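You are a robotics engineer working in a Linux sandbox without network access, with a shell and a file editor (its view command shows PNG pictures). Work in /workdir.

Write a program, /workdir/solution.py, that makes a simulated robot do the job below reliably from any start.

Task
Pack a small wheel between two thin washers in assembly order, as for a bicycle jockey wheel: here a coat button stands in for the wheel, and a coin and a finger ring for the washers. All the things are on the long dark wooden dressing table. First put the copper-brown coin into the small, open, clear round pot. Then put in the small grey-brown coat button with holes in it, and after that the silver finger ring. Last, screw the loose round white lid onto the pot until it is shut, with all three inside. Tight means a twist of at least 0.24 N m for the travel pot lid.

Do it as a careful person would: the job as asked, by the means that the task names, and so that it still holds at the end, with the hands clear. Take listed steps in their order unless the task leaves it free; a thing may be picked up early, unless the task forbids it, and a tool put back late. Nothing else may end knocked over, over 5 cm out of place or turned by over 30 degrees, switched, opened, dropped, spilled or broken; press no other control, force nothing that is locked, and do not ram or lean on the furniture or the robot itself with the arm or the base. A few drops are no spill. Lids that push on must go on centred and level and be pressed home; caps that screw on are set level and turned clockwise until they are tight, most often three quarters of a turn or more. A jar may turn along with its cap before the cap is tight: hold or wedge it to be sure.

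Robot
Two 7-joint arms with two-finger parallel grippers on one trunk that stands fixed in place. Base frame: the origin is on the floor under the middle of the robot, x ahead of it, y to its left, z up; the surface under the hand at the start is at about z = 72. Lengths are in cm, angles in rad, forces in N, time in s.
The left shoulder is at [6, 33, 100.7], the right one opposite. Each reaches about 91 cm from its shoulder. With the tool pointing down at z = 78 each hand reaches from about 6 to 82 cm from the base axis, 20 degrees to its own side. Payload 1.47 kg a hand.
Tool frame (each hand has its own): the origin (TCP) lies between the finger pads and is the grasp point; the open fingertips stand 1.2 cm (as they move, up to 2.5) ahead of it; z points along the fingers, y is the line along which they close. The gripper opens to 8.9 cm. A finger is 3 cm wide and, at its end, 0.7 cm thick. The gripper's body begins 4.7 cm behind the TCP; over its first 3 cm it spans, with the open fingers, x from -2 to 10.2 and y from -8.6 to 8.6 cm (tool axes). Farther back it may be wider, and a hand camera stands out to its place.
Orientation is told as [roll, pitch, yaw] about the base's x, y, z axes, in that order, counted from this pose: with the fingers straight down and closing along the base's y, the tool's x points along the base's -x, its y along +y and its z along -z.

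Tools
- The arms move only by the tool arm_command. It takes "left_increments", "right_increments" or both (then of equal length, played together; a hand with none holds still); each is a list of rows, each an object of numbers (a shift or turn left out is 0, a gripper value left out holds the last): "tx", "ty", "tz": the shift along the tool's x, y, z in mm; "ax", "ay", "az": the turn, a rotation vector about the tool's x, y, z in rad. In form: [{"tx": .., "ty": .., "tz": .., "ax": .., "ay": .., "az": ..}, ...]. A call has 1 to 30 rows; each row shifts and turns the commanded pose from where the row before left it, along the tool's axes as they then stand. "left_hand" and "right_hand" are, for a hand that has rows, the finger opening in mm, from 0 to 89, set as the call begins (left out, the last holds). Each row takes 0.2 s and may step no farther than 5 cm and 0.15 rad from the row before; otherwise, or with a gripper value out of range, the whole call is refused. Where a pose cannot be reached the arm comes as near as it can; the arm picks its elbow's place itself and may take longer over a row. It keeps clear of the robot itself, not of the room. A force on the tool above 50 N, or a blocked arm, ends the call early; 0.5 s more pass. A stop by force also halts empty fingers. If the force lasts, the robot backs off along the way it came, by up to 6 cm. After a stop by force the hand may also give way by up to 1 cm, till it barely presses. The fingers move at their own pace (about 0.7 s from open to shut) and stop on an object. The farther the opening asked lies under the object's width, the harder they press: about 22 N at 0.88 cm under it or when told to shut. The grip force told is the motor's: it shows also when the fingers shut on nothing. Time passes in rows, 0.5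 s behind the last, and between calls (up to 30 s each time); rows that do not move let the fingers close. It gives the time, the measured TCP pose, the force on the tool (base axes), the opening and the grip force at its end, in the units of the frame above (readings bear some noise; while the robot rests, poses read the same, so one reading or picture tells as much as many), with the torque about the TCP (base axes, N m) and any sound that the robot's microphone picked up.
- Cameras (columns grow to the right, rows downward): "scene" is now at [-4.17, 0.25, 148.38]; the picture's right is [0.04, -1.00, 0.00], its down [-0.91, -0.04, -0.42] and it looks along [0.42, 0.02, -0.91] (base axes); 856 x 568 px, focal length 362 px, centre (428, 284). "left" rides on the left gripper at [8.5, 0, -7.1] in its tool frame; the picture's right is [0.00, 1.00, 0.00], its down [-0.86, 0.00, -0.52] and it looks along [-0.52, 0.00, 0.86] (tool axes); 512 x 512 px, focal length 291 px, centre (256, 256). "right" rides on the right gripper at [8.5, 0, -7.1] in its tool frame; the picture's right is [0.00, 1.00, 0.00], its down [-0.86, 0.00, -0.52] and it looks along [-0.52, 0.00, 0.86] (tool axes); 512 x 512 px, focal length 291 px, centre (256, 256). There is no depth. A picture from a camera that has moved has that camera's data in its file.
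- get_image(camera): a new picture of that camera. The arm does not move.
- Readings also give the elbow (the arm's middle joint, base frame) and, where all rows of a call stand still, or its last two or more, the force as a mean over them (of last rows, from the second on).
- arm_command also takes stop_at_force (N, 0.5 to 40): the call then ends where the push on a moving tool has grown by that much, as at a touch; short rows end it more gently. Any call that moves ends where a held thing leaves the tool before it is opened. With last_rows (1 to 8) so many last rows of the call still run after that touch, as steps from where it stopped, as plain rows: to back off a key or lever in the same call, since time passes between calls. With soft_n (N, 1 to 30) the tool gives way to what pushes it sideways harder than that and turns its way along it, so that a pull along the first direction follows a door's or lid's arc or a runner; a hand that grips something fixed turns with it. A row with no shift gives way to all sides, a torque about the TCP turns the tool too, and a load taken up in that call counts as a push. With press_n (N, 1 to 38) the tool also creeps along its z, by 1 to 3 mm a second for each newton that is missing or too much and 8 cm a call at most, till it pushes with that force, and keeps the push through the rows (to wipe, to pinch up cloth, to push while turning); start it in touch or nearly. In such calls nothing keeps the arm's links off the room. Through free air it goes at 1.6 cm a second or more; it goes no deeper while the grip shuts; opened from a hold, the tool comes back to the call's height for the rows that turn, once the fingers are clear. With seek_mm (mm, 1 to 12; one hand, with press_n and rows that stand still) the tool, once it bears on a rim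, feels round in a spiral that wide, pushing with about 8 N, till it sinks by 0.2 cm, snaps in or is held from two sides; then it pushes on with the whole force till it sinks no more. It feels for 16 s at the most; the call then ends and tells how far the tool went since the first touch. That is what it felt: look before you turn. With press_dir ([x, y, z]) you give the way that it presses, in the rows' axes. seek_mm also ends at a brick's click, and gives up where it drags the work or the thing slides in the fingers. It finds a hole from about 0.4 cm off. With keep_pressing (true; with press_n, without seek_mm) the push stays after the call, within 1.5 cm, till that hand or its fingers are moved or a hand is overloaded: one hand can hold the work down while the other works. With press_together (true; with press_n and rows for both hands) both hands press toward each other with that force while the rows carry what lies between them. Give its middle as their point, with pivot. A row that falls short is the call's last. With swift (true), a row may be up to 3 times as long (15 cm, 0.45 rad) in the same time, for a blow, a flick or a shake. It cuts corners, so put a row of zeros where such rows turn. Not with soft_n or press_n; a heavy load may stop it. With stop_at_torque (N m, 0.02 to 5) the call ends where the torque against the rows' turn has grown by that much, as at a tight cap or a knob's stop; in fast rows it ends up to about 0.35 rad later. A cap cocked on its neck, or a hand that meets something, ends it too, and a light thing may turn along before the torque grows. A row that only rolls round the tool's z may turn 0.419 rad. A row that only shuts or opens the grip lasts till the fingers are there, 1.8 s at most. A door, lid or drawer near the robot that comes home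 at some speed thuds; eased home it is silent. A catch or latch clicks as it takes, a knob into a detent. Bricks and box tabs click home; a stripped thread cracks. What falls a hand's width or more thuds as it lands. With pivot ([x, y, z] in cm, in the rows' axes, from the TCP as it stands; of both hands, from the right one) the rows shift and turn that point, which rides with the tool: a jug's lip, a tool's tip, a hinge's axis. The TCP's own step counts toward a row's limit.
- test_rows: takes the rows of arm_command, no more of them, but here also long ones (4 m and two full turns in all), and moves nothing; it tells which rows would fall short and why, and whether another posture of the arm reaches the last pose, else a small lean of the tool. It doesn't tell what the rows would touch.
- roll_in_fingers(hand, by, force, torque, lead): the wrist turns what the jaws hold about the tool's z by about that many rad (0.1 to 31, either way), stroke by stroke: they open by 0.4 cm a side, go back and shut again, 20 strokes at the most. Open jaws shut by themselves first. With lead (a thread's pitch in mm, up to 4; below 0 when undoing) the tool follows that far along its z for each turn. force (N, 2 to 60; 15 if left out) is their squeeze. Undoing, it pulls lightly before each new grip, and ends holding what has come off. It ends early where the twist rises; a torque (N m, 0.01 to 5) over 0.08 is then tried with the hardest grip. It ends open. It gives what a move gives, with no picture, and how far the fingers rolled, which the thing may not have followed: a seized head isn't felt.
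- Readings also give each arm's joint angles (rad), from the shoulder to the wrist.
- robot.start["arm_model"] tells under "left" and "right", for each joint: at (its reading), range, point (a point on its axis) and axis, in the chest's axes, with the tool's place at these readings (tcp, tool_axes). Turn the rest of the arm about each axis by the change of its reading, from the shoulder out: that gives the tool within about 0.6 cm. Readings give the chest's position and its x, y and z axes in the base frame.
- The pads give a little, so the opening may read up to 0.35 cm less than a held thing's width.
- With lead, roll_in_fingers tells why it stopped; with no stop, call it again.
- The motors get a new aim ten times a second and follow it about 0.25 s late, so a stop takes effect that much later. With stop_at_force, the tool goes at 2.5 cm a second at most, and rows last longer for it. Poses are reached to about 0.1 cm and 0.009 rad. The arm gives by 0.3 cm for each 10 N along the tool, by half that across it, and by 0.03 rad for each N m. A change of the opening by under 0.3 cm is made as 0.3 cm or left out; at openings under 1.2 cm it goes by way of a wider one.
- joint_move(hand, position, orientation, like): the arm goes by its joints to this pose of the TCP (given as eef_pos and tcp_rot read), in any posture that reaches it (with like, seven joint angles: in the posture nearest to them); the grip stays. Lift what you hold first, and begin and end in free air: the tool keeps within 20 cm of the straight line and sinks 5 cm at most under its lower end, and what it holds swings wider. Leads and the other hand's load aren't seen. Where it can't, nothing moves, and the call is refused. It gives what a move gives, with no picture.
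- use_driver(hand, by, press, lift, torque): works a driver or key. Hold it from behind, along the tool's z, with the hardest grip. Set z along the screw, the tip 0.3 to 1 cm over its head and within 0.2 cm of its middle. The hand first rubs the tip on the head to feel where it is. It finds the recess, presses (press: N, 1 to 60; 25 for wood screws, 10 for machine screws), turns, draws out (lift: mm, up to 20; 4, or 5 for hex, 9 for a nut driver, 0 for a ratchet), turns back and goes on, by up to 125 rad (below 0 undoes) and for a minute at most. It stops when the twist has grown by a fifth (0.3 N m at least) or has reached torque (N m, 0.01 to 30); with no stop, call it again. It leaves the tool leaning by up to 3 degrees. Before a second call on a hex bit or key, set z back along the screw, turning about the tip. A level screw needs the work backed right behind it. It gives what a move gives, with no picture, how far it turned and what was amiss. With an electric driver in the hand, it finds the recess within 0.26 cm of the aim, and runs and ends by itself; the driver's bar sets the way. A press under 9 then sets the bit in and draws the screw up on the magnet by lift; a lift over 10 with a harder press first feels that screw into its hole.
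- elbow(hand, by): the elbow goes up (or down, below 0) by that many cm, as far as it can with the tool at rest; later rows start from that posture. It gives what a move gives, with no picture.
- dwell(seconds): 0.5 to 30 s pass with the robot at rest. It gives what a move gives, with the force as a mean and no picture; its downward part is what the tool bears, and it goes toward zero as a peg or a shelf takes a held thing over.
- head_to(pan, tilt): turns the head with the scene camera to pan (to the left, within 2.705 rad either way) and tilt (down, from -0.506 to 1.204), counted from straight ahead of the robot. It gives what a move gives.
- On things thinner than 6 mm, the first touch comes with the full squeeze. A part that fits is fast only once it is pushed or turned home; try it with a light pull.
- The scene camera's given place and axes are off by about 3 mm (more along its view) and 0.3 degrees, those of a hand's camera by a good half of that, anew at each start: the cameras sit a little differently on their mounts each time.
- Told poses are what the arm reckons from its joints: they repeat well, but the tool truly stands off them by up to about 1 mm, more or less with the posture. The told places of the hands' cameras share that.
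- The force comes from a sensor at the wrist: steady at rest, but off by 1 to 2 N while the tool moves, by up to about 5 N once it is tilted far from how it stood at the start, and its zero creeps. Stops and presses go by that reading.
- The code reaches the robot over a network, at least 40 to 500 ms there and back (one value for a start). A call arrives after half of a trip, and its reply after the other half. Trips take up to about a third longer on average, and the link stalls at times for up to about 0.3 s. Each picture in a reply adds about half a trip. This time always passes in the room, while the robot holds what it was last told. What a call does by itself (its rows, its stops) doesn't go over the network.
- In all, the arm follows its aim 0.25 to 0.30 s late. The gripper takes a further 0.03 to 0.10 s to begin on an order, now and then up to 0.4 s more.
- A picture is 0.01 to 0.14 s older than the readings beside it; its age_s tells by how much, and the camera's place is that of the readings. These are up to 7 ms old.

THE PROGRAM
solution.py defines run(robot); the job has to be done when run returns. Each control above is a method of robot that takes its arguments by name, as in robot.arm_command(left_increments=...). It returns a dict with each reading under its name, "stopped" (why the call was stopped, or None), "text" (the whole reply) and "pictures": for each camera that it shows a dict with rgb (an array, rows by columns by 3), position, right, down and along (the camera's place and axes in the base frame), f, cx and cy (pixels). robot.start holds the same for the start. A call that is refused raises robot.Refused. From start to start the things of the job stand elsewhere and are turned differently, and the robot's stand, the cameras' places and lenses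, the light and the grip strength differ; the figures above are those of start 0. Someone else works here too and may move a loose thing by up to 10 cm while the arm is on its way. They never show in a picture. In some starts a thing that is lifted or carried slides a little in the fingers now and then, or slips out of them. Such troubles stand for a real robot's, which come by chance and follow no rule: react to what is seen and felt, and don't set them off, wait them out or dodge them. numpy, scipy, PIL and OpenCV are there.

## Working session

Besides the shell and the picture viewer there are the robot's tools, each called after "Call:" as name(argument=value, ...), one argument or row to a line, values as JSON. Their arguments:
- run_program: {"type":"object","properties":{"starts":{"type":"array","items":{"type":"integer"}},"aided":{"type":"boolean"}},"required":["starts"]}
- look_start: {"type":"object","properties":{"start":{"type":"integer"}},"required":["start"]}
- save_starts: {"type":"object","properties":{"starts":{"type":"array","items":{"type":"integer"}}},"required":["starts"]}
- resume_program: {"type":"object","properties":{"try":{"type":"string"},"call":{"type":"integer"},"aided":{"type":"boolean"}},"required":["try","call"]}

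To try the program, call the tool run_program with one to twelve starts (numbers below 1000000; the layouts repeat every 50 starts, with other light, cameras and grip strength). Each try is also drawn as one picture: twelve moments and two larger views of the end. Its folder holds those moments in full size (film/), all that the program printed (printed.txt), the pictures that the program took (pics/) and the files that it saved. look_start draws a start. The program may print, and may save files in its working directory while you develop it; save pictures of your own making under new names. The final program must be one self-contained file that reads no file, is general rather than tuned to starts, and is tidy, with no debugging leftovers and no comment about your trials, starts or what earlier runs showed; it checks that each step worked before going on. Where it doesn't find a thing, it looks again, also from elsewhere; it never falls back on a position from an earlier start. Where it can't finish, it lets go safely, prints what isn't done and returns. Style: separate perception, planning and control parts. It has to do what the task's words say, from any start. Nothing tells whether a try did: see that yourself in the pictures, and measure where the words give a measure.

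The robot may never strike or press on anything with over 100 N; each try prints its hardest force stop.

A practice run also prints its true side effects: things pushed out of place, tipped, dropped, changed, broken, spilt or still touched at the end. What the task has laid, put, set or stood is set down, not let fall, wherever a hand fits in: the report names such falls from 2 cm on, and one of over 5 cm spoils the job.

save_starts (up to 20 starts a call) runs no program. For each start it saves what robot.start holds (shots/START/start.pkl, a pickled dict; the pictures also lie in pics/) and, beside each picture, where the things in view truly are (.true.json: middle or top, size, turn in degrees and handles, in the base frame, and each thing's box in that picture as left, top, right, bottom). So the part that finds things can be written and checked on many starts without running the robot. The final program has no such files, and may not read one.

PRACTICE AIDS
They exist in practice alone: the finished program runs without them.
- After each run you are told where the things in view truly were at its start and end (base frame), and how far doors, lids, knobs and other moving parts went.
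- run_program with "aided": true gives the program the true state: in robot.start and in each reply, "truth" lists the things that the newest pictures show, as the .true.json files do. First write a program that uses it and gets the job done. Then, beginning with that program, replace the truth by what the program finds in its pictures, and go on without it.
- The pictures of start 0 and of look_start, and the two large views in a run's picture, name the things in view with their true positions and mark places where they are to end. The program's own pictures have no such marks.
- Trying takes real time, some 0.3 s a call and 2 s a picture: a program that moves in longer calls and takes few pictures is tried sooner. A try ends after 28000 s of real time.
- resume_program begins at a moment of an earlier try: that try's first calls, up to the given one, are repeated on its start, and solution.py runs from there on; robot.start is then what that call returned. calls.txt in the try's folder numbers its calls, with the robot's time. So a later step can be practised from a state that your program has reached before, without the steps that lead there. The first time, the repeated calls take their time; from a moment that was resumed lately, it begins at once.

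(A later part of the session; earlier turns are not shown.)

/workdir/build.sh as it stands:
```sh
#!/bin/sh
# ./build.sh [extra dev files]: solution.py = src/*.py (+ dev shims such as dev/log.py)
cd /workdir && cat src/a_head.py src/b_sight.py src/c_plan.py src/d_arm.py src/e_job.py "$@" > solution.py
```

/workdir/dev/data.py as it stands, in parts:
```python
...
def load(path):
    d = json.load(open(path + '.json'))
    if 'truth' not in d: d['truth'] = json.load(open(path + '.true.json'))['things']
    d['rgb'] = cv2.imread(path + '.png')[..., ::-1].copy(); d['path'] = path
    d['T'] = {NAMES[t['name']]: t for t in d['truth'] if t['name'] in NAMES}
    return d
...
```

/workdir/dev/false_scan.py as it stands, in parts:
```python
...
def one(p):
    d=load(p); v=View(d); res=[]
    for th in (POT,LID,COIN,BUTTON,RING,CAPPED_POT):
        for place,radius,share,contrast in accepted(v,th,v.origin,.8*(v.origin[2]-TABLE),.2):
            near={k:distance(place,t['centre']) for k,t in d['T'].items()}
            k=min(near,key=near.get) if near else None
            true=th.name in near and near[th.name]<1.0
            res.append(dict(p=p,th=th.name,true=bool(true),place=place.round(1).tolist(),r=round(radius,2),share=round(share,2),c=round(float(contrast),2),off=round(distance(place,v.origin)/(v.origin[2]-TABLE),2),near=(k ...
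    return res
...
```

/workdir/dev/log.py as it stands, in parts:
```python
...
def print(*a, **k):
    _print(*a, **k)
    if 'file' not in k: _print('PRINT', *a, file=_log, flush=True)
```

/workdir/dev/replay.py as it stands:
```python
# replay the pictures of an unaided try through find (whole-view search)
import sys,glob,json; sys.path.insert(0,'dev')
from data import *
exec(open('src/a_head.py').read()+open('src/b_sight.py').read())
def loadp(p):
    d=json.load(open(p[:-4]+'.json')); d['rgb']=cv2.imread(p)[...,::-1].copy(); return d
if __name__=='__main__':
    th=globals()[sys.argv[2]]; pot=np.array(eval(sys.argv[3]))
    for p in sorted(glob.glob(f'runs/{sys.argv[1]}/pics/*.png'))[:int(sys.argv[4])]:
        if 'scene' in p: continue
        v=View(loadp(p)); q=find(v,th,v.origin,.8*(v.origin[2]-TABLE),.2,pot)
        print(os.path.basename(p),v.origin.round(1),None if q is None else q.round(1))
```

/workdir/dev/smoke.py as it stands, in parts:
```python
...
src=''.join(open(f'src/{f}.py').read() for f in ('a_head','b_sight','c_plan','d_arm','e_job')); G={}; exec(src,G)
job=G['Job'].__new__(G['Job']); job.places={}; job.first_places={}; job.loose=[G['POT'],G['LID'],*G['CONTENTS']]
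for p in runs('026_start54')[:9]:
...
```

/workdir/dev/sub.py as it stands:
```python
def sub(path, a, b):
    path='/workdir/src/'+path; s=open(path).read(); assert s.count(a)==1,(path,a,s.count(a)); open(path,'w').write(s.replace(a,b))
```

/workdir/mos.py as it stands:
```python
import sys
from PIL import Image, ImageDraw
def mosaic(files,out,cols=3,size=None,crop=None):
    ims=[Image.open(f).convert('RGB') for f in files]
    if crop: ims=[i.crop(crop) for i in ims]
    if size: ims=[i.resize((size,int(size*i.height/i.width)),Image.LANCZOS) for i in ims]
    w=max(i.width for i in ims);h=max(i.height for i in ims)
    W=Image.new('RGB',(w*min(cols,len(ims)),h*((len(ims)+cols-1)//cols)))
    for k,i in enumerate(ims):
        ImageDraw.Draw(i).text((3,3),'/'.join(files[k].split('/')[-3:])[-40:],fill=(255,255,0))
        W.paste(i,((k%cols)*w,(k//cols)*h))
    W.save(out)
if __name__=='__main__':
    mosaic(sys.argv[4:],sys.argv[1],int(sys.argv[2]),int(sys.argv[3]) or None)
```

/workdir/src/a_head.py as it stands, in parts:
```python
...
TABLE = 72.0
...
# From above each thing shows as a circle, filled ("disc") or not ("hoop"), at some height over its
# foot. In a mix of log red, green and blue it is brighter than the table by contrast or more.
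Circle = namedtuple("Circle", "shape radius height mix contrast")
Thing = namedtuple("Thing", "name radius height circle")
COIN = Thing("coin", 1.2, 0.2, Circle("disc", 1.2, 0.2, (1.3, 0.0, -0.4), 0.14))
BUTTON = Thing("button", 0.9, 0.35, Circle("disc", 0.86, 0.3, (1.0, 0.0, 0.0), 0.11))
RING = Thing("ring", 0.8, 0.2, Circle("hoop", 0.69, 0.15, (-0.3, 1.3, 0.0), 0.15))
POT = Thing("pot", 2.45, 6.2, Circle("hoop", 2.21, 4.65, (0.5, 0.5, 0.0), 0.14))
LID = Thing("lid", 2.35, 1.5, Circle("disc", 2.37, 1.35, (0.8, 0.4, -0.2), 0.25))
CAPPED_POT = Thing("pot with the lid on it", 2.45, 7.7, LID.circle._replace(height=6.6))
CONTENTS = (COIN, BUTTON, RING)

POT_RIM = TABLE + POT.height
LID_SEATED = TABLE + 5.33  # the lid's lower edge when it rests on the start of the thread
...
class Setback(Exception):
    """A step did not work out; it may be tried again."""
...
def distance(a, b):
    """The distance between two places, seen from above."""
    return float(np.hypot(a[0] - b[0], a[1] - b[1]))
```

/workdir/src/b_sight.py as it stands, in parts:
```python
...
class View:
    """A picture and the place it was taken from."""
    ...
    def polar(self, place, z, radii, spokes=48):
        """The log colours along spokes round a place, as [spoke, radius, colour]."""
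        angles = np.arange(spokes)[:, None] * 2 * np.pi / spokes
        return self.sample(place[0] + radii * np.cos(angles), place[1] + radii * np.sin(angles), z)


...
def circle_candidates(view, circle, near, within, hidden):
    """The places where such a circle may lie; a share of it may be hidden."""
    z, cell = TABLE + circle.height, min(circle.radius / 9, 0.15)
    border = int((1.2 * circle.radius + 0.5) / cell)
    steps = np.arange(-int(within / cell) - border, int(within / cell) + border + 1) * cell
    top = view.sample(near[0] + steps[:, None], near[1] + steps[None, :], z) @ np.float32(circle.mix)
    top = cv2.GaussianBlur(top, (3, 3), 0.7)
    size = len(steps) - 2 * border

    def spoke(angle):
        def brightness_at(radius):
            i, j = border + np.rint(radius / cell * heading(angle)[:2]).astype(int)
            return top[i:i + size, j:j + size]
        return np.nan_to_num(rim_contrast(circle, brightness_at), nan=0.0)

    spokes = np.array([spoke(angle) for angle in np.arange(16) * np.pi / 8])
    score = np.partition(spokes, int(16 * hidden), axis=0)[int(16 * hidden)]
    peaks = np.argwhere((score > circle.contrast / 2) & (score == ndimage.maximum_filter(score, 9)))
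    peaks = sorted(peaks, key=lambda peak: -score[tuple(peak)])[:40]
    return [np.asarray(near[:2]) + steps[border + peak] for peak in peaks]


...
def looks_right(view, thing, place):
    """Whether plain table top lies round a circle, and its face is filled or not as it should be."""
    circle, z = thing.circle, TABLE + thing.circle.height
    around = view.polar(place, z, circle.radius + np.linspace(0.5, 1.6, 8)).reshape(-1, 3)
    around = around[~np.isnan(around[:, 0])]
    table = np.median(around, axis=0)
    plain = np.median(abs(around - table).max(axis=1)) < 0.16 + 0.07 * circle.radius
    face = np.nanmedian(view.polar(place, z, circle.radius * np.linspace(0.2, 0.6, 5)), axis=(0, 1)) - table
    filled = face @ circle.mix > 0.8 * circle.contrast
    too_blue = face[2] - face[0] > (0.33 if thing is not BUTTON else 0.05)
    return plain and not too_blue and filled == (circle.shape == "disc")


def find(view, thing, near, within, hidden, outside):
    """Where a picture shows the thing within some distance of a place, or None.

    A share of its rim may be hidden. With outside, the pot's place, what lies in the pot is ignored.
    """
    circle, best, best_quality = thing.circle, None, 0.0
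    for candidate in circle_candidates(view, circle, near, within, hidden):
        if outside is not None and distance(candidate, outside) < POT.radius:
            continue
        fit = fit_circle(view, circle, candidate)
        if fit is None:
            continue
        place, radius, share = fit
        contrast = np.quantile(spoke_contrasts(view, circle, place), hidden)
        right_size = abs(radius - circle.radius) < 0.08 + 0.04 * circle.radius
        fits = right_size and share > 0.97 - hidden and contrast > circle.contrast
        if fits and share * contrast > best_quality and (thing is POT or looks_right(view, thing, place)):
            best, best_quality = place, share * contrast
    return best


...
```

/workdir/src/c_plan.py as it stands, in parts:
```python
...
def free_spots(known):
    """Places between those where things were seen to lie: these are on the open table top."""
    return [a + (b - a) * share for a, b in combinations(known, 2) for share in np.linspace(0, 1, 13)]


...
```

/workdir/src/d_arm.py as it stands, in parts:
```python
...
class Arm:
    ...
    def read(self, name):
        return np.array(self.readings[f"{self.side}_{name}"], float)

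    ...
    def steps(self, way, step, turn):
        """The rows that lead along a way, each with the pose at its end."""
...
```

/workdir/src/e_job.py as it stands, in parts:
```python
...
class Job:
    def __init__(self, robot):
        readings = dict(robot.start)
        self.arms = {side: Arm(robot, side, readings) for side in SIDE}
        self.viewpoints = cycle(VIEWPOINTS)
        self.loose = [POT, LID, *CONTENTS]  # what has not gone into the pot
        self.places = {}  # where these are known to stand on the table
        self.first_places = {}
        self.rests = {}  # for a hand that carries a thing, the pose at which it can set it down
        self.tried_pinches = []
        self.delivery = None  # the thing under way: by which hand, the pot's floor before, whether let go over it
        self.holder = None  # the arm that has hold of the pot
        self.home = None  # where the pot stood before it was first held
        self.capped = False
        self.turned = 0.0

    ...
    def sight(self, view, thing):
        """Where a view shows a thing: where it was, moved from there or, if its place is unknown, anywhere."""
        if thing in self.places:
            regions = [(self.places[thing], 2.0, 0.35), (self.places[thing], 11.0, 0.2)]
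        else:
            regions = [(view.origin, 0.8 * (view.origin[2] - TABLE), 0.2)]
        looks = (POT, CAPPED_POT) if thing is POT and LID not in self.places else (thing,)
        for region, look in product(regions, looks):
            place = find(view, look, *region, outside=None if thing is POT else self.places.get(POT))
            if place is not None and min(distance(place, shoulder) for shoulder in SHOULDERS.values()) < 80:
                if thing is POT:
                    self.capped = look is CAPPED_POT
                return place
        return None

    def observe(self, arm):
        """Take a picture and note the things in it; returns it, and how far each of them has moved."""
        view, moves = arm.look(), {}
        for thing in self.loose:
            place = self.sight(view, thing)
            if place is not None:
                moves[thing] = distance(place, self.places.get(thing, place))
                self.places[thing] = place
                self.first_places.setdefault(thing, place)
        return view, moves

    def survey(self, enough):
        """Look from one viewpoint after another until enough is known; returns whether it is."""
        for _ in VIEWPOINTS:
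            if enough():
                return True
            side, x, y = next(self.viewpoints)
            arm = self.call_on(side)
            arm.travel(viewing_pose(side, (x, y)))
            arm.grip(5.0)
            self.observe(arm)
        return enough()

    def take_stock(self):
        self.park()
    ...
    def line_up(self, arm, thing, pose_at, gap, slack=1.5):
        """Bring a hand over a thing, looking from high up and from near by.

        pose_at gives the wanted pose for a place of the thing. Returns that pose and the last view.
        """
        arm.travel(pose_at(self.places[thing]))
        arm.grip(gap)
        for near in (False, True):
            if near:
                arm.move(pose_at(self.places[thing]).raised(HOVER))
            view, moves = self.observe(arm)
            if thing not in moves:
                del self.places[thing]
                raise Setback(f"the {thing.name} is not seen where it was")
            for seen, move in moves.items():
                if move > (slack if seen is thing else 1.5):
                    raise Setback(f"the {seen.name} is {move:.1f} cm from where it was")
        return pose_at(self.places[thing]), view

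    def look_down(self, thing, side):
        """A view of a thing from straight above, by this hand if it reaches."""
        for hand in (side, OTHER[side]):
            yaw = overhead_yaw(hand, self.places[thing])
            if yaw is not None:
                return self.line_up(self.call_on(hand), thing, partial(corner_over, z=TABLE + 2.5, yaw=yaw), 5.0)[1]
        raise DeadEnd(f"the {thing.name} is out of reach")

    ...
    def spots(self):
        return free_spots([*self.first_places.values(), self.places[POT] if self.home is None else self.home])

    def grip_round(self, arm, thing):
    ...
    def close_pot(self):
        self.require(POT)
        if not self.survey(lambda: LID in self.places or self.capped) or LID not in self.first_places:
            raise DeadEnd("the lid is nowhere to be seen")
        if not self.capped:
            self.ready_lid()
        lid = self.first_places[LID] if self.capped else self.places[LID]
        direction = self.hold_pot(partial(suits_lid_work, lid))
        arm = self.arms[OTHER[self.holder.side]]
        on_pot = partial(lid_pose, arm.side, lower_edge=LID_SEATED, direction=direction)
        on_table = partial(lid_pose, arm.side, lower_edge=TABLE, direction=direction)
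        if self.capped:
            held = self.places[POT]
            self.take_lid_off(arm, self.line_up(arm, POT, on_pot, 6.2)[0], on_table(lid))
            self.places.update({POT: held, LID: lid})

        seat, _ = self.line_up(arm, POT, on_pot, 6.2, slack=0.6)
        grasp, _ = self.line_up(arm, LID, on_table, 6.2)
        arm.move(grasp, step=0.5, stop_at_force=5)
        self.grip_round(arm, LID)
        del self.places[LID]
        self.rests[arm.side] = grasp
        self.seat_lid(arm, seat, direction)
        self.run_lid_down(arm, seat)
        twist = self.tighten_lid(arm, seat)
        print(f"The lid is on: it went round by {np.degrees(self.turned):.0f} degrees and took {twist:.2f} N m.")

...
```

```bash
cd /workdir && time timeout 570 python3 dev/false_scan.py 018 021 022 023 024 025 026 028 029 && python3 - <<'EOF'
import json,collections,numpy as np
R=json.load(open('/tmp/false_scan.json'))
F=[r for r in R if not r['true']]
print(len(R),len(F))
g=collections.defaultdict(list)
for r in F:
    if r['near'] and r['near'][1]<2.45: key=(r['th'],'at '+r['near'][0])
    else: key=(r['th'],r['p'].split('/')[1],round(r['place'][0]/3),round(r['place'][1]/3))
    g[key].append(r)
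for k,v in sorted(g.items(),key=str):
    r=v[0]; print(k[:2],len(v),r['p'][5:] if len(k)==2 else r['p'].split('/')[2][:12],r['place'],'off',min(x['off'] for x in v),max(x['off'] for x in v),'h',r['h'],'c',r['c'],'sh',r['share'])
T=[r for r in R if r['true']]
print(np.quantile([r['off'] for r in T],[.5,.9,.99,1]))
EOF
```

```text
2269 4869
4869 470
('button', '021_start17') 3 v03_survey-t [80.2, 44.6] off 0.81 0.87 h 30.4 c 0.56 sh 0.98
('button', '022_start10') 1 v03_survey-t [76.7, 45.3] off 0.84 0.84 h 30.4 c 0.52 sh 1.0
('button', '028_start77') 3 v04_line_up- [77.6, 49.7] off 1.13 1.13 h 31.0 c 0.5 sh 0.94
('lid', 'at button') 3 026_start56/v39_line_up-close_pot [53.7, -0.7] off 0.32 0.65 h 27.1 c 0.3 sh 0.79
('lid', 'at coin') 9 022_start0/v19_line_up-deliver-pack [40.6, -5.7] off 0.29 0.6 h 31.0 c 0.27 sh 0.79
('lid', 'at pot') 137 018_start50/v09_cal2_button [40.8, -5.2] off 0.25 0.78 h 19.5 c 0.4 sh 0.88
('lid', 'at ring') 14 022_start25/v32_line_up-close_pot [46.7, 13.0] off 0.28 0.73 h 22.3 c 0.37 sh 0.85
('pot with the lid on it', '021_start17') 3 v47_survey-r [69.6, -30.9] off 0.33 0.33 h 30.5 c 0.82 sh 1.0
('pot with the lid on it', '022_start3') 1 v22_survey-h [74.3, -26.2] off 0.46 0.46 h 30.4 c 0.86 sh 1.0
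('pot with the lid on it', '028_start81') 5 v15_survey-h [74.0, -30.8] off 0.46 0.56 h 30.5 c 0.79 sh 1.0
('pot with the lid on it', 'at button') 15 026_start57/v31_survey-has_arrived-pack [55.2, 27.3] off 0.0 0.76 h 30.4 c 0.45 sh 1.0
('pot with the lid on it', 'at coin') 25 021_start17/v44_survey-require-return_pot [45.3, -17.7] off 0.0 0.31 h 30.5 c 0.87 sh 0.9
('pot with the lid on it', 'at pot') 236 018_start50/v10_high_button [41.0, -5.3] off 0.0 0.83 h 29.8 c 0.65 sh 0.92
('pot with the lid on it', 'at ring') 14 021_start9/v40_line_up-close_pot [54.3, 2.9] off 0.0 0.88 h 27.0 c 0.51 sh 0.96
('pot', 'at pot') 1 025_start23/v11_line_up-look_down-ready_li [55.0, 14.5] off 0.49 0.49 h 23.3 c 0.64 sh 1.0
[0.34 0.69 0.84 1.16]
real	3m15.346s
user	6m17.251s
sys	0m9.143s
```

```bash
cd /workdir && python3 mos.py /tmp/m.png 3 512 runs/021_start17/v47_*.png runs/022_start3/v22_*.png runs/028_start81/v15_*.png runs/021_start17/v03_*.png runs/022_start10/v03_*.png runs/028_start77/v04_*.png; python3 - <<'EOF'
import json,glob,numpy as np
N = {'coin', 'coat button', 'finger ring', 'travel pot', 'travel pot lid'}
P=[t['centre'] for f in glob.glob('/workdir/shots/*/pics/000_scene.true.json') for t in json.load(open(f))['things'] if t['name'] in N]
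P=np.array(P); print(len(P),P.min(0),P.max(0),np.sort(np.hypot(*P[:,:2].T))[-5:])
EOF
```

```text
199 [ 40.4 -23.7  72.1] [73.3 32.5 75.1] [69.67589253 70.9228454  71.98347032 74.80407743 76.79387996]
```

View /tmp/m.png

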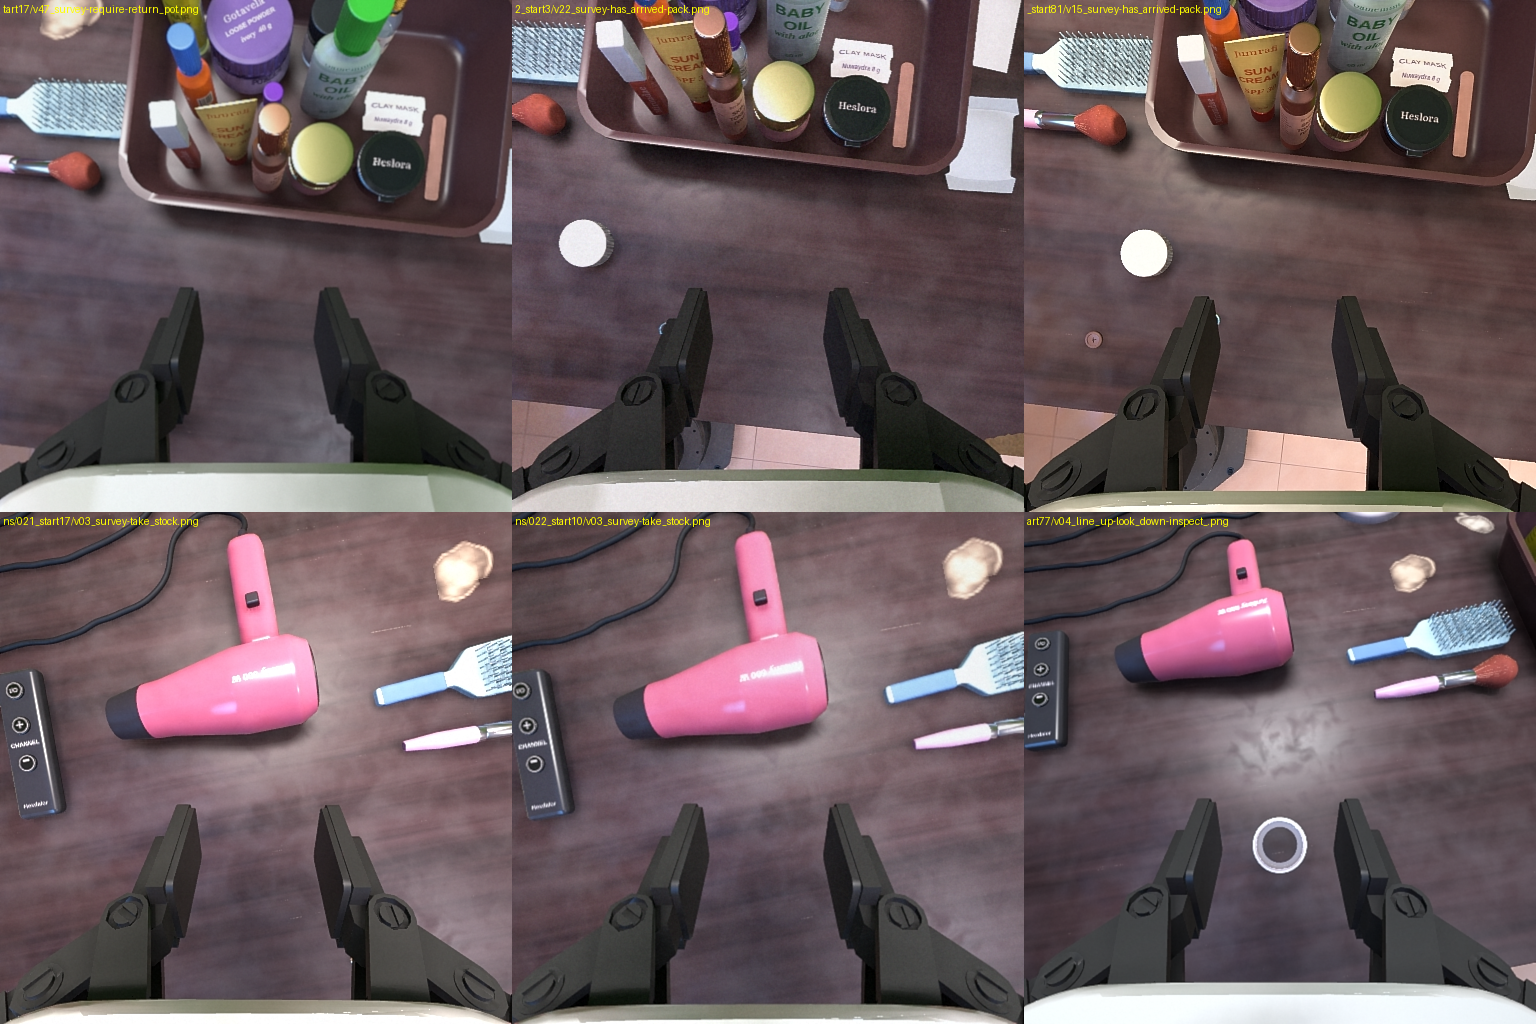

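```bash
cd /workdir && cat > /tmp/tint.py <<'EOF'
import sys,json,warnings,collections; sys.path.insert(0,'dev'); warnings.simplefilter('ignore')
from data import *
exec(open('src/a_head.py').read()+open('src/b_sight.py').read())
R=json.load(open('/tmp/false_scan.json')); TH={t.name:t for t in (POT,LID,COIN,BUTTON,RING,CAPPED_POT)}
S=collections.defaultdict(list); last=None
for r in R:
    if r['th']=='pot': continue
    if r['p']!=last: v=View(load(r['p'])); last=r['p']
    th=TH[r['th']]; c=th.circle; z=TABLE+c.height; place=np.array(r['place'])
    around=v.polar(place,z,c.radius+np.linspace(.5,1.6,8)).reshape(-1,3); around=around[~np.isnan(around[:,0])]; table=np.median(around,0)
    F=v.polar(place,z,c.radius*np.linspace(.2,.6,5)); face=np.nanmedian(F,axis=(0,1))
    kind='true' if r['true'] else ('at thing' if r['near'] and r['near'][1]<2.45 else 'FALSE')
    S[r['th'],kind].append((face[2]-face[0]-table[2]+table[0],face[2]-face[0],face[1]-face[0]-table[1]+table[0],np.median(abs(around-table).max(1)),np.nanstd(F.mean(2)),r['c']))
np.set_printoptions(precision=2,suppress=True,linewidth=160)
for k,v in sorted(S.items()):
    v=np.array(v); print(k,len(v))
    for n,col in zip(('b-r rel','b-r abs','g-r rel','plain','facestd','contrast'),v.T): print('    ',n,np.quantile(col,[0,.01,.1,.5,.9,.99,1]))
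EOF
python3 /tmp/tint.py
```

```text
('button', 'FALSE') 7
     b-r rel [-0.12 -0.12 -0.11 -0.09 -0.09 -0.08 -0.08]
     b-r abs [-0.05 -0.05 -0.05  0.03  0.05  0.06  0.06]
     g-r rel [-0.01 -0.01 -0.01  0.    0.01  0.02  0.02]
     plain [0.02 0.03 0.03 0.04 0.06 0.06 0.06]
     facestd [0.29 0.3  0.41 0.5  0.51 0.51 0.51]
     contrast [0.46 0.46 0.48 0.55 0.56 0.57 0.57]
('button', 'true') 727
     b-r rel [-0.16 -0.13 -0.1  -0.08 -0.05 -0.01  0.03]
     b-r abs [-0.33 -0.29 -0.24 -0.17 -0.09 -0.    0.07]
     g-r rel [-0.14 -0.11 -0.07 -0.05 -0.03 -0.01  0.01]
     plain [0.03 0.03 0.03 0.05 0.1  0.14 0.23]
     facestd [0.04 0.04 0.05 0.08 0.14 0.2  0.24]
     contrast [0.12 0.19 0.26 0.33 0.43 0.48 0.51]
('coin', 'true') 593
     b-r rel [-0.92 -0.9  -0.83 -0.7  -0.53  0.02  0.1 ]
     b-r abs [-0.94 -0.92 -0.82 -0.76 -0.57 -0.06 -0.  ]
     g-r rel [-0.45 -0.43 -0.39 -0.28 -0.22  0.08  0.1 ]
     plain [0.03 0.03 0.04 0.07 0.19 0.23 0.29]
     facestd [0.01 0.05 0.09 0.14 0.21 0.27 0.3 ]
     contrast [0.14 0.16 0.27 0.43 0.56 0.67 0.87]
('lid', 'at thing') 163
     b-r rel [-0.57 -0.24 -0.06  0.01  0.15  0.28  0.31]
     b-r abs [-0.63 -0.27 -0.11 -0.01  0.1   0.21  0.21]
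     g-r rel [-0.27 -0.13 -0.01  0.04  0.1   0.17  0.2 ]
     plain [0.07 0.08 0.1  0.13 0.21 0.27 0.28]
     facestd [0.12 0.13 0.23 0.35 0.5  0.57 0.58]
     contrast [0.25 0.25 0.28 0.33 0.4  0.46 0.46]
('lid', 'true') 1112
     b-r rel [-0.08 -0.02  0.01  0.09  0.17  0.21  0.24]
     b-r abs [-0.08 -0.07 -0.03 -0.    0.03  0.08  0.1 ]
     g-r rel [0.01 0.06 0.08 0.13 0.19 0.22 0.24]
     plain [0.05 0.06 0.07 0.12 0.17 0.21 0.29]
     facestd [0.   0.   0.   0.   0.06 0.15 0.23]
     contrast [0.26 0.32 0.44 0.68 0.87 0.97 1.03]
('pot with the lid on it', 'FALSE') 9
     b-r rel [-0.2  -0.2  -0.2  -0.19 -0.17 -0.16 -0.16]
     b-r abs [-0.53 -0.53 -0.53 -0.52 -0.37 -0.35 -0.35]
     g-r rel [0.09 0.1  0.16 0.21 0.26 0.26 0.26]
     plain [0.25 0.25 0.25 0.29 0.31 0.31 0.31]
     facestd [0.06 0.06 0.06 0.07 0.09 0.09 0.09]
     contrast [0.68 0.68 0.68 0.77 0.84 0.86 0.86]
('pot with the lid on it', 'at thing') 290
     b-r rel [-0.47 -0.46 -0.4   0.01  0.1   0.17  0.24]
     b-r abs [-0.66 -0.61 -0.49 -0.02  0.06  0.12  0.24]
     g-r rel [-0.28 -0.26 -0.21  0.04  0.14  0.18  0.19]
     plain [0.07 0.08 0.11 0.16 0.28 0.32 0.33]
     facestd [0.   0.   0.   0.17 0.33 0.42 0.42]
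     contrast [0.26 0.33 0.48 0.65 0.79 0.97 1.  ]
('ring', 'true') 603
     b-r rel [-0.02 -0.01  0.    0.02  0.04  0.06  0.29]
     b-r abs [-0.27 -0.23 -0.17 -0.09 -0.    0.06  0.21]
     g-r rel [-0.02 -0.01 -0.    0.02  0.03  0.05  0.14]
     plain [0.02 0.03 0.03 0.05 0.08 0.14 0.18]
     facestd [0.02 0.02 0.03 0.04 0.05 0.08 0.27]
     contrast [0.25 0.31 0.5  0.71 0.84 0.91 0.98]
```

```bash
cd /workdir && cat dev/sub.py && cat > /tmp/p.py <<'EOF'
import sys; sys.path.insert(0,'dev')
from sub import sub
sub('a_head.py','''# foot. In a mix of log red, green and blue it is brighter than the table by contrast or more.
Circle = namedtuple("Circle", "shape radius height mix contrast")
Thing = namedtuple("Thing", "name radius height circle")
COIN = Thing("coin", 1.2, 0.2, Circle("disc", 1.2, 0.2, (1.3, 0.0, -0.4), 0.14))
BUTTON = Thing("button", 0.9, 0.35, Circle("disc", 0.86, 0.3, (1.0, 0.0, 0.0), 0.11))
RING = Thing("ring", 0.8, 0.2, Circle("hoop", 0.69, 0.15, (-0.3, 1.3, 0.0), 0.15))
POT = Thing("pot", 2.45, 6.2, Circle("hoop", 2.21, 4.65, (0.5, 0.5, 0.0), 0.14))
LID = Thing("lid", 2.35, 1.5, Circle("disc", 2.37, 1.35, (0.8, 0.4, -0.2), 0.25))
CAPPED_POT = Thing("pot with the lid on it", 2.45, 7.7, LID.circle._replace(height=6.6))
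''','''# foot. In a mix of log red, green and blue it is brighter than the table by contrast or more.
# The face within the circle is at most so much bluer than the table, so mottled and so far off white.
Circle = namedtuple("Circle", "shape radius height mix contrast")
Face = namedtuple("Face", "blue mottle tint", defaults=(0.33, np.inf, np.inf))
Thing = namedtuple("Thing", "name radius height circle face")
COIN = Thing("coin", 1.2, 0.2, Circle("disc", 1.2, 0.2, (1.3, 0.0, -0.4), 0.14), Face())
BUTTON = Thing("button", 0.9, 0.35, Circle("disc", 0.86, 0.3, (1.0, 0.0, 0.0), 0.11), Face(blue=0.05, mottle=0.26))
RING = Thing("ring", 0.8, 0.2, Circle("hoop", 0.69, 0.15, (-0.3, 1.3, 0.0), 0.15), Face())
POT = Thing("pot", 2.45, 6.2, Circle("hoop", 2.21, 4.65, (0.5, 0.5, 0.0), 0.14), None)
LID = Thing("lid", 2.35, 1.5, Circle("disc", 2.37, 1.35, (0.8, 0.4, -0.2), 0.25), Face(mottle=0.3, tint=0.3))
CAPPED_POT = Thing("pot with the lid on it", 2.45, 7.7, LID.circle._replace(height=6.6), LID.face)
''')
sub('b_sight.py','''    peaks = np.argwhere((score > circle.contrast / 2) & (score == ndimage.maximum_filter(score, 9)))
''','''    score[np.hypot(*np.meshgrid(steps[border:-border], steps[border:-border])) > within] = 0.0
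    peaks = np.argwhere((score > circle.contrast / 2) & (score == ndimage.maximum_filter(score, 9)))
''')
sub('b_sight.py','''    """Whether plain table top lies round a circle, and its face is filled or not as it should be."""
''','''    """Whether plain table top lies round a circle, and the face within it is like the thing's."""
''')
sub('b_sight.py','''    face = np.nanmedian(view.polar(place, z, circle.radius * np.linspace(0.2, 0.6, 5)), axis=(0, 1)) - table
    filled = face @ circle.mix > 0.8 * circle.contrast
    too_blue = face[2] - face[0] > (0.33 if thing is not BUTTON else 0.05)
    return plain and not too_blue and filled == (circle.shape == "disc")


def find(view, thing, near, within, hidden, outside):
    """Where a picture shows the thing within some distance of a place, or None.

    A share of its rim may be hidden. With outside, the pot's place, what lies in the pot is ignored.
    """
''','''    inside = view.polar(place, z, circle.radius * np.linspace(0.2, 0.6, 5))
    colour = np.nanmedian(inside, axis=(0, 1))
    filled = (colour - table) @ circle.mix > 0.8 * circle.contrast
    face = Face(blue=(colour - table) @ (-1, 0, 1), mottle=np.nanstd(inside.mean(axis=2)), tint=np.ptp(colour))
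    return plain and filled == (circle.shape == "disc") and np.less(face, thing.face).all()


def find(view, thing, near, within, hidden, ignored):
    """Where a picture shows the thing within some distance of a place, or None.

    A share of its rim may be hidden. What lies within a pot's radius of an ignored place does not count.
    """
''')
sub('b_sight.py','''        if outside is not None and distance(candidate, outside) < POT.radius:
''','''        if any(distance(candidate, place) < POT.radius for place in ignored):
''')
sub('b_sight.py','''(thing is POT or looks_right(view, thing, place))''','''(thing.face is None or looks_right(view, thing, place))''')
sub('e_job.py','''        self.first_places = {}
''','''        self.first_places = {}  # where each was first seen from close by
        self.false_leads = []  # things and places at which a closer look did not show them
''')
sub('e_job.py','''        if thing in self.places:
            regions = [(self.places[thing], 2.0, 0.35), (self.places[thing], 11.0, 0.2)]
        else:
            regions = [(view.origin, 0.8 * (view.origin[2] - TABLE), 0.2)]
        looks = (POT, CAPPED_POT) if thing is POT and LID not in self.places else (thing,)
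        for region, look in product(regions, looks):
            place = find(view, look, *region, outside=None if thing is POT else self.places.get(POT))
''','''        ignored = [self.places[POT]] if thing is not POT and POT in self.places else []
        if thing in self.places:
            regions = [(self.places[thing], 2.0, 0.35), (self.places[thing], 11.0, 0.2)]
        else:
            regions = [(view.origin, 0.78 * (view.origin[2] - TABLE), 0.2)]
            ignored += [place for sought, place in self.false_leads if sought is thing]
        lid_is_away = LID in self.first_places and LID not in self.places
        for region, look in product(regions, (POT, CAPPED_POT) if thing is POT and lid_is_away else (thing,)):
            place = find(view, look, *region, ignored)
''')
sub('e_job.py','''                self.places[thing] = place
                self.first_places.setdefault(thing, place)
''','''                self.places[thing] = place
''')
sub('e_job.py','''            self.observe(arm)
        return enough()
''','''            self.observe(arm)
        self.false_leads = []
        return enough()
''')
sub('e_job.py','''                del self.places[thing]
                raise Setback(f"the {thing.name} is not seen where it was")
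''','''                self.false_leads.append((thing, self.places.pop(thing)))
                raise Setback(f"the {thing.name} is not seen where it was")
''')
sub('e_job.py','''        return pose_at(self.places[thing]), view
''','''        self.first_places.setdefault(thing, self.places[thing])
        return pose_at(self.places[thing]), view
''')
sub('e_job.py','''        if thing in self.places:
            self.delivery = None
            return False
''','''        if thing in self.places:
            self.look_down(thing, side)
            self.delivery = None
            return False
''')
sub('e_job.py','''        return free_spots([*self.first_places.values(), self.places[POT] if self.home is None else self.home])
''','''        known = {**self.places, **self.first_places}
        return free_spots([*known.values(), self.places[POT] if self.home is None else self.home])
''')
sub('e_job.py','''        if not self.survey(lambda: LID in self.places or self.capped) or LID not in self.first_places:
''','''        if not self.survey(lambda: LID in self.places or self.capped):
''')
EOF
python3 /tmp/p.py && sed -i "s/job.first_places={};/job.first_places={}; job.false_leads=[];/" dev/smoke.py && python3 dev/smoke.py; sed -i "s/,.8\*(v.origin\[2\]-TABLE),.2,pot)/,.78*(v.origin[2]-TABLE),.2,[pot])/" dev/replay.py; python3 dev/replay.py 030_start84 BUTTON '(59.1,26.5)' 26
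```

```text
def sub(path, a, b):
    path='/workdir/src/'+path; s=open(path).read(); assert s.count(a)==1,(path,a,s.count(a)); open(path,'w').write(s.replace(a,b))
{'pot': [59.6, 10.2], 'lid': [60.1, -3.2], 'button': [53.9, -0.9], 'ring': [50.2, -11.3], 'coin': [55.1, 13.3]} True
unknown set()
unused {'__builtins__', '__init__', '__doc__', '_'}
long []
000_left.png [ 32.   30.3 109.7] None
000_right.png [ 30.2  -5.4 112.7] None
006_right.png [ 55.2 -11.5 102.5] [51.7 -4.1]
011_left.png [ 55.2  13.7 102.4] [51.7 -4.1]
014_left.png [ 59.   26.4 103. ] None
017_left.png [59.1 26.4 95.3] None
021_left.png [ 53.8  19.8 103. ] [51.8 -4.2]
023_left.png [53.8 19.9 92.8] None
033_left.png [54.5 22.9 86.6] None
037_left.png [59.  26.6 92.4] None
043_left.png [ 59.1  26.5 103. ] None
045_left.png [59.1 26.4 95.4] None
050_left.png [ 59.1  26.5 103. ] None
052_left.png [59.  26.4 95.3] None
057_left.png [ 51.9  -4.2 103.1] [51.6 -4.2]
059_left.png [51.8 -4.2 92.9] [51.6 -4.2]
069_left.png [54.7 23.1 86.5] None
072_left.png [59.  26.8 92.2] None
078_left.png [ 59.1  26.4 103. ] None
080_left.png [59.2 26.4 95.4] None
086_left.png [ 59.2  26.5 103. ] None
088_left.png [59.1 26.4 95.4] None
093_left.png [ 82.3  49.6 103. ] None
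098_right.png [ 44.7  -0.7 102.5] None
103_left.png [ 67.4  21.3 102.4] None
```

```bash
cd /workdir && cp /tmp/false_scan.json /tmp/false_scan_old.json && sed -i 's/v.origin,.8\*/v.origin,.78*/' dev/false_scan.py && timeout 570 python3 dev/false_scan.py 018 021 022 023 024 025 026 028 029 && python3 - <<'EOF'
import json,collections,numpy as np
O=json.load(open('/tmp/false_scan_old.json')); R=json.load(open('/tmp/false_scan.json'))
have={(r['p'],r['th']) for r in R if r['true']}
lost=[r for r in O if r['true'] and r['off']<0.76 and (r['p'],r['th']) not in have]
print('lost',len(lost)); [print(r) for r in lost[:15]]
F=[r for r in R if not r['true']]
print(len(R),len(F))
g=collections.defaultdict(list)
for r in F:
    if r['near'] and r['near'][1]<2.45: key=(r['th'],'at thing')
    else: key=(r['th'],r['p'].split('/')[1],round(r['place'][0]/3),round(r['place'][1]/3))
    g[key].append(r)
for k,v in sorted(g.items(),key=str):
    r=v[0]; print(k[:2],len(v),collections.Counter(x['p'].split('/')[2][4:24] for x in v).most_common(8))
EOF
```

```text
2269 4516
lost 0
4516 251
('lid', 'at thing') 69 [('line_up-close_pot', 31), ('survey-take_stock', 9), ('survey-close_pot', 9), ('line_up-look_down-re', 6), ('survey-has_arrived-p', 5), ('_line_up-close_pot', 2), ('cal1_coin', 1), ('cal2_coin', 1)]
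('pot with the lid on it', 'at thing') 181 [('line_up-look_down-re', 54), ('line_up-inspect_pot-', 53), ('line_up-close_pot', 27), ('line_up-look_down-in', 12), ('survey-has_arrived-p', 8), ('survey-require-retur', 7), ('survey-take_stock', 7), ('line_up-look_down-ho', 6)]
('pot', 'at thing') 1 [('line_up-look_down-re', 1)]
```

```bash
cd /workdir && python3 - <<'EOF'
import json
R=json.load(open('/tmp/false_scan.json'))
pots={r['p'] for r in R if r['true'] and r['th']=='pot'}
lids={r['p']:r for r in R if r['true'] and r['th']=='lid'}
for r in R:
    if r['th']=='lid' and not r['true'] and 'survey' in r['p']: print(r['p'][5:50],r['near'],r['off'],r['c'],r['share'],'pot seen' if r['p'] in pots else 'NO POT', lids.get(r['p'],{}).get('c'))
EOF
```

```text
021_start9/v00_survey-take_stock ['pot', 0.4] 0.52 0.35 0.85 pot seen 0.46
023_start16/v01_survey-take_stock ['pot', 0.6] 0.6 0.27 0.88 pot seen 0.71
023_start37/v02_survey-take_stock ['pot', 0.4] 0.54 0.35 0.85 pot seen 0.43
024_start23/v31_survey-close_pot ['pot', 0.6] 0.48 0.32 0.88 pot seen None
024_start23/v77_survey-close_pot ['pot', 0.6] 0.48 0.33 0.88 pot seen None
024_start24/v00_survey-take_stock ['pot', 0.3] 0.55 0.36 0.88 pot seen 0.57
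024_start24/v27_survey-close_pot ['pot', 0.4] 0.56 0.36 0.9 pot seen None
024_start24/v49_survey-close_pot ['pot', 0.3] 0.56 0.34 0.9 pot seen None
024_start24/v71_survey-close_pot ['pot', 0.3] 0.57 0.35 0.9 pot seen None
024_start24/v87_survey-close_pot ['pot', 0.3] 0.57 0.33 0.88 pot seen None
024_start24/v97_survey-close_pot ['pot', 0.3] 0.57 0.35 0.9 pot seen None
024_start9/v00_survey-take_stock ['pot', 0.4] 0.52 0.32 0.83 pot seen 0.46
024_start9/v46_survey-close_pot ['pot', 0.3] 0.52 0.32 0.88 pot seen 0.68
024_start9/v98_survey-close_pot ['pot', 0.4] 0.51 0.33 0.88 pot seen 0.73
025_start24/v00_survey-take_stock ['pot', 0.3] 0.56 0.35 0.88 pot seen 0.56
025_start9/v00_survey-take_stock ['pot', 0.4] 0.52 0.35 0.85 pot seen 0.46
026_start52/v00_survey-take_stock ['pot', 0.6] 0.55 0.31 0.85 pot seen 0.41
026_start54/v26_survey-require-has_arrived ['pot', 0.5] 0.47 0.33 0.88 pot seen 0.84
026_start57/v31_survey-has_arrived-pack ['pot', 0.6] 0.47 0.33 0.85 pot seen None
028_start70/v17_survey-has_arrived-pack ['pot', 0.9] 0.48 0.41 0.83 pot seen None
028_start72/v26_survey-has_arrived-pack ['pot', 0.3] 0.59 0.25 0.88 pot seen None
028_start72/v42_survey-has_arrived-pack ['pot', 0.3] 0.59 0.25 0.92 pot seen None
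028_start81/v16_survey-has_arrived-pack ['pot', 0.4] 0.45 0.3 0.85 pot seen None
029_start24/v00_survey-take_stock ['pot', 0.3] 0.55 0.35 0.88 pot seen 0.57
```

```bash
cd /workdir && ./build.sh && python3 dev/smoke.py && wc -l solution.py
```

```text
{'pot': [59.6, 10.2], 'lid': [60.1, -3.2], 'button': [53.9, -0.9], 'ring': [50.2, -11.3], 'coin': [55.1, 13.3]} True
unknown set()
unused {'__doc__', '_', '__builtins__', '__init__'}
long []
1126 solution.py
```

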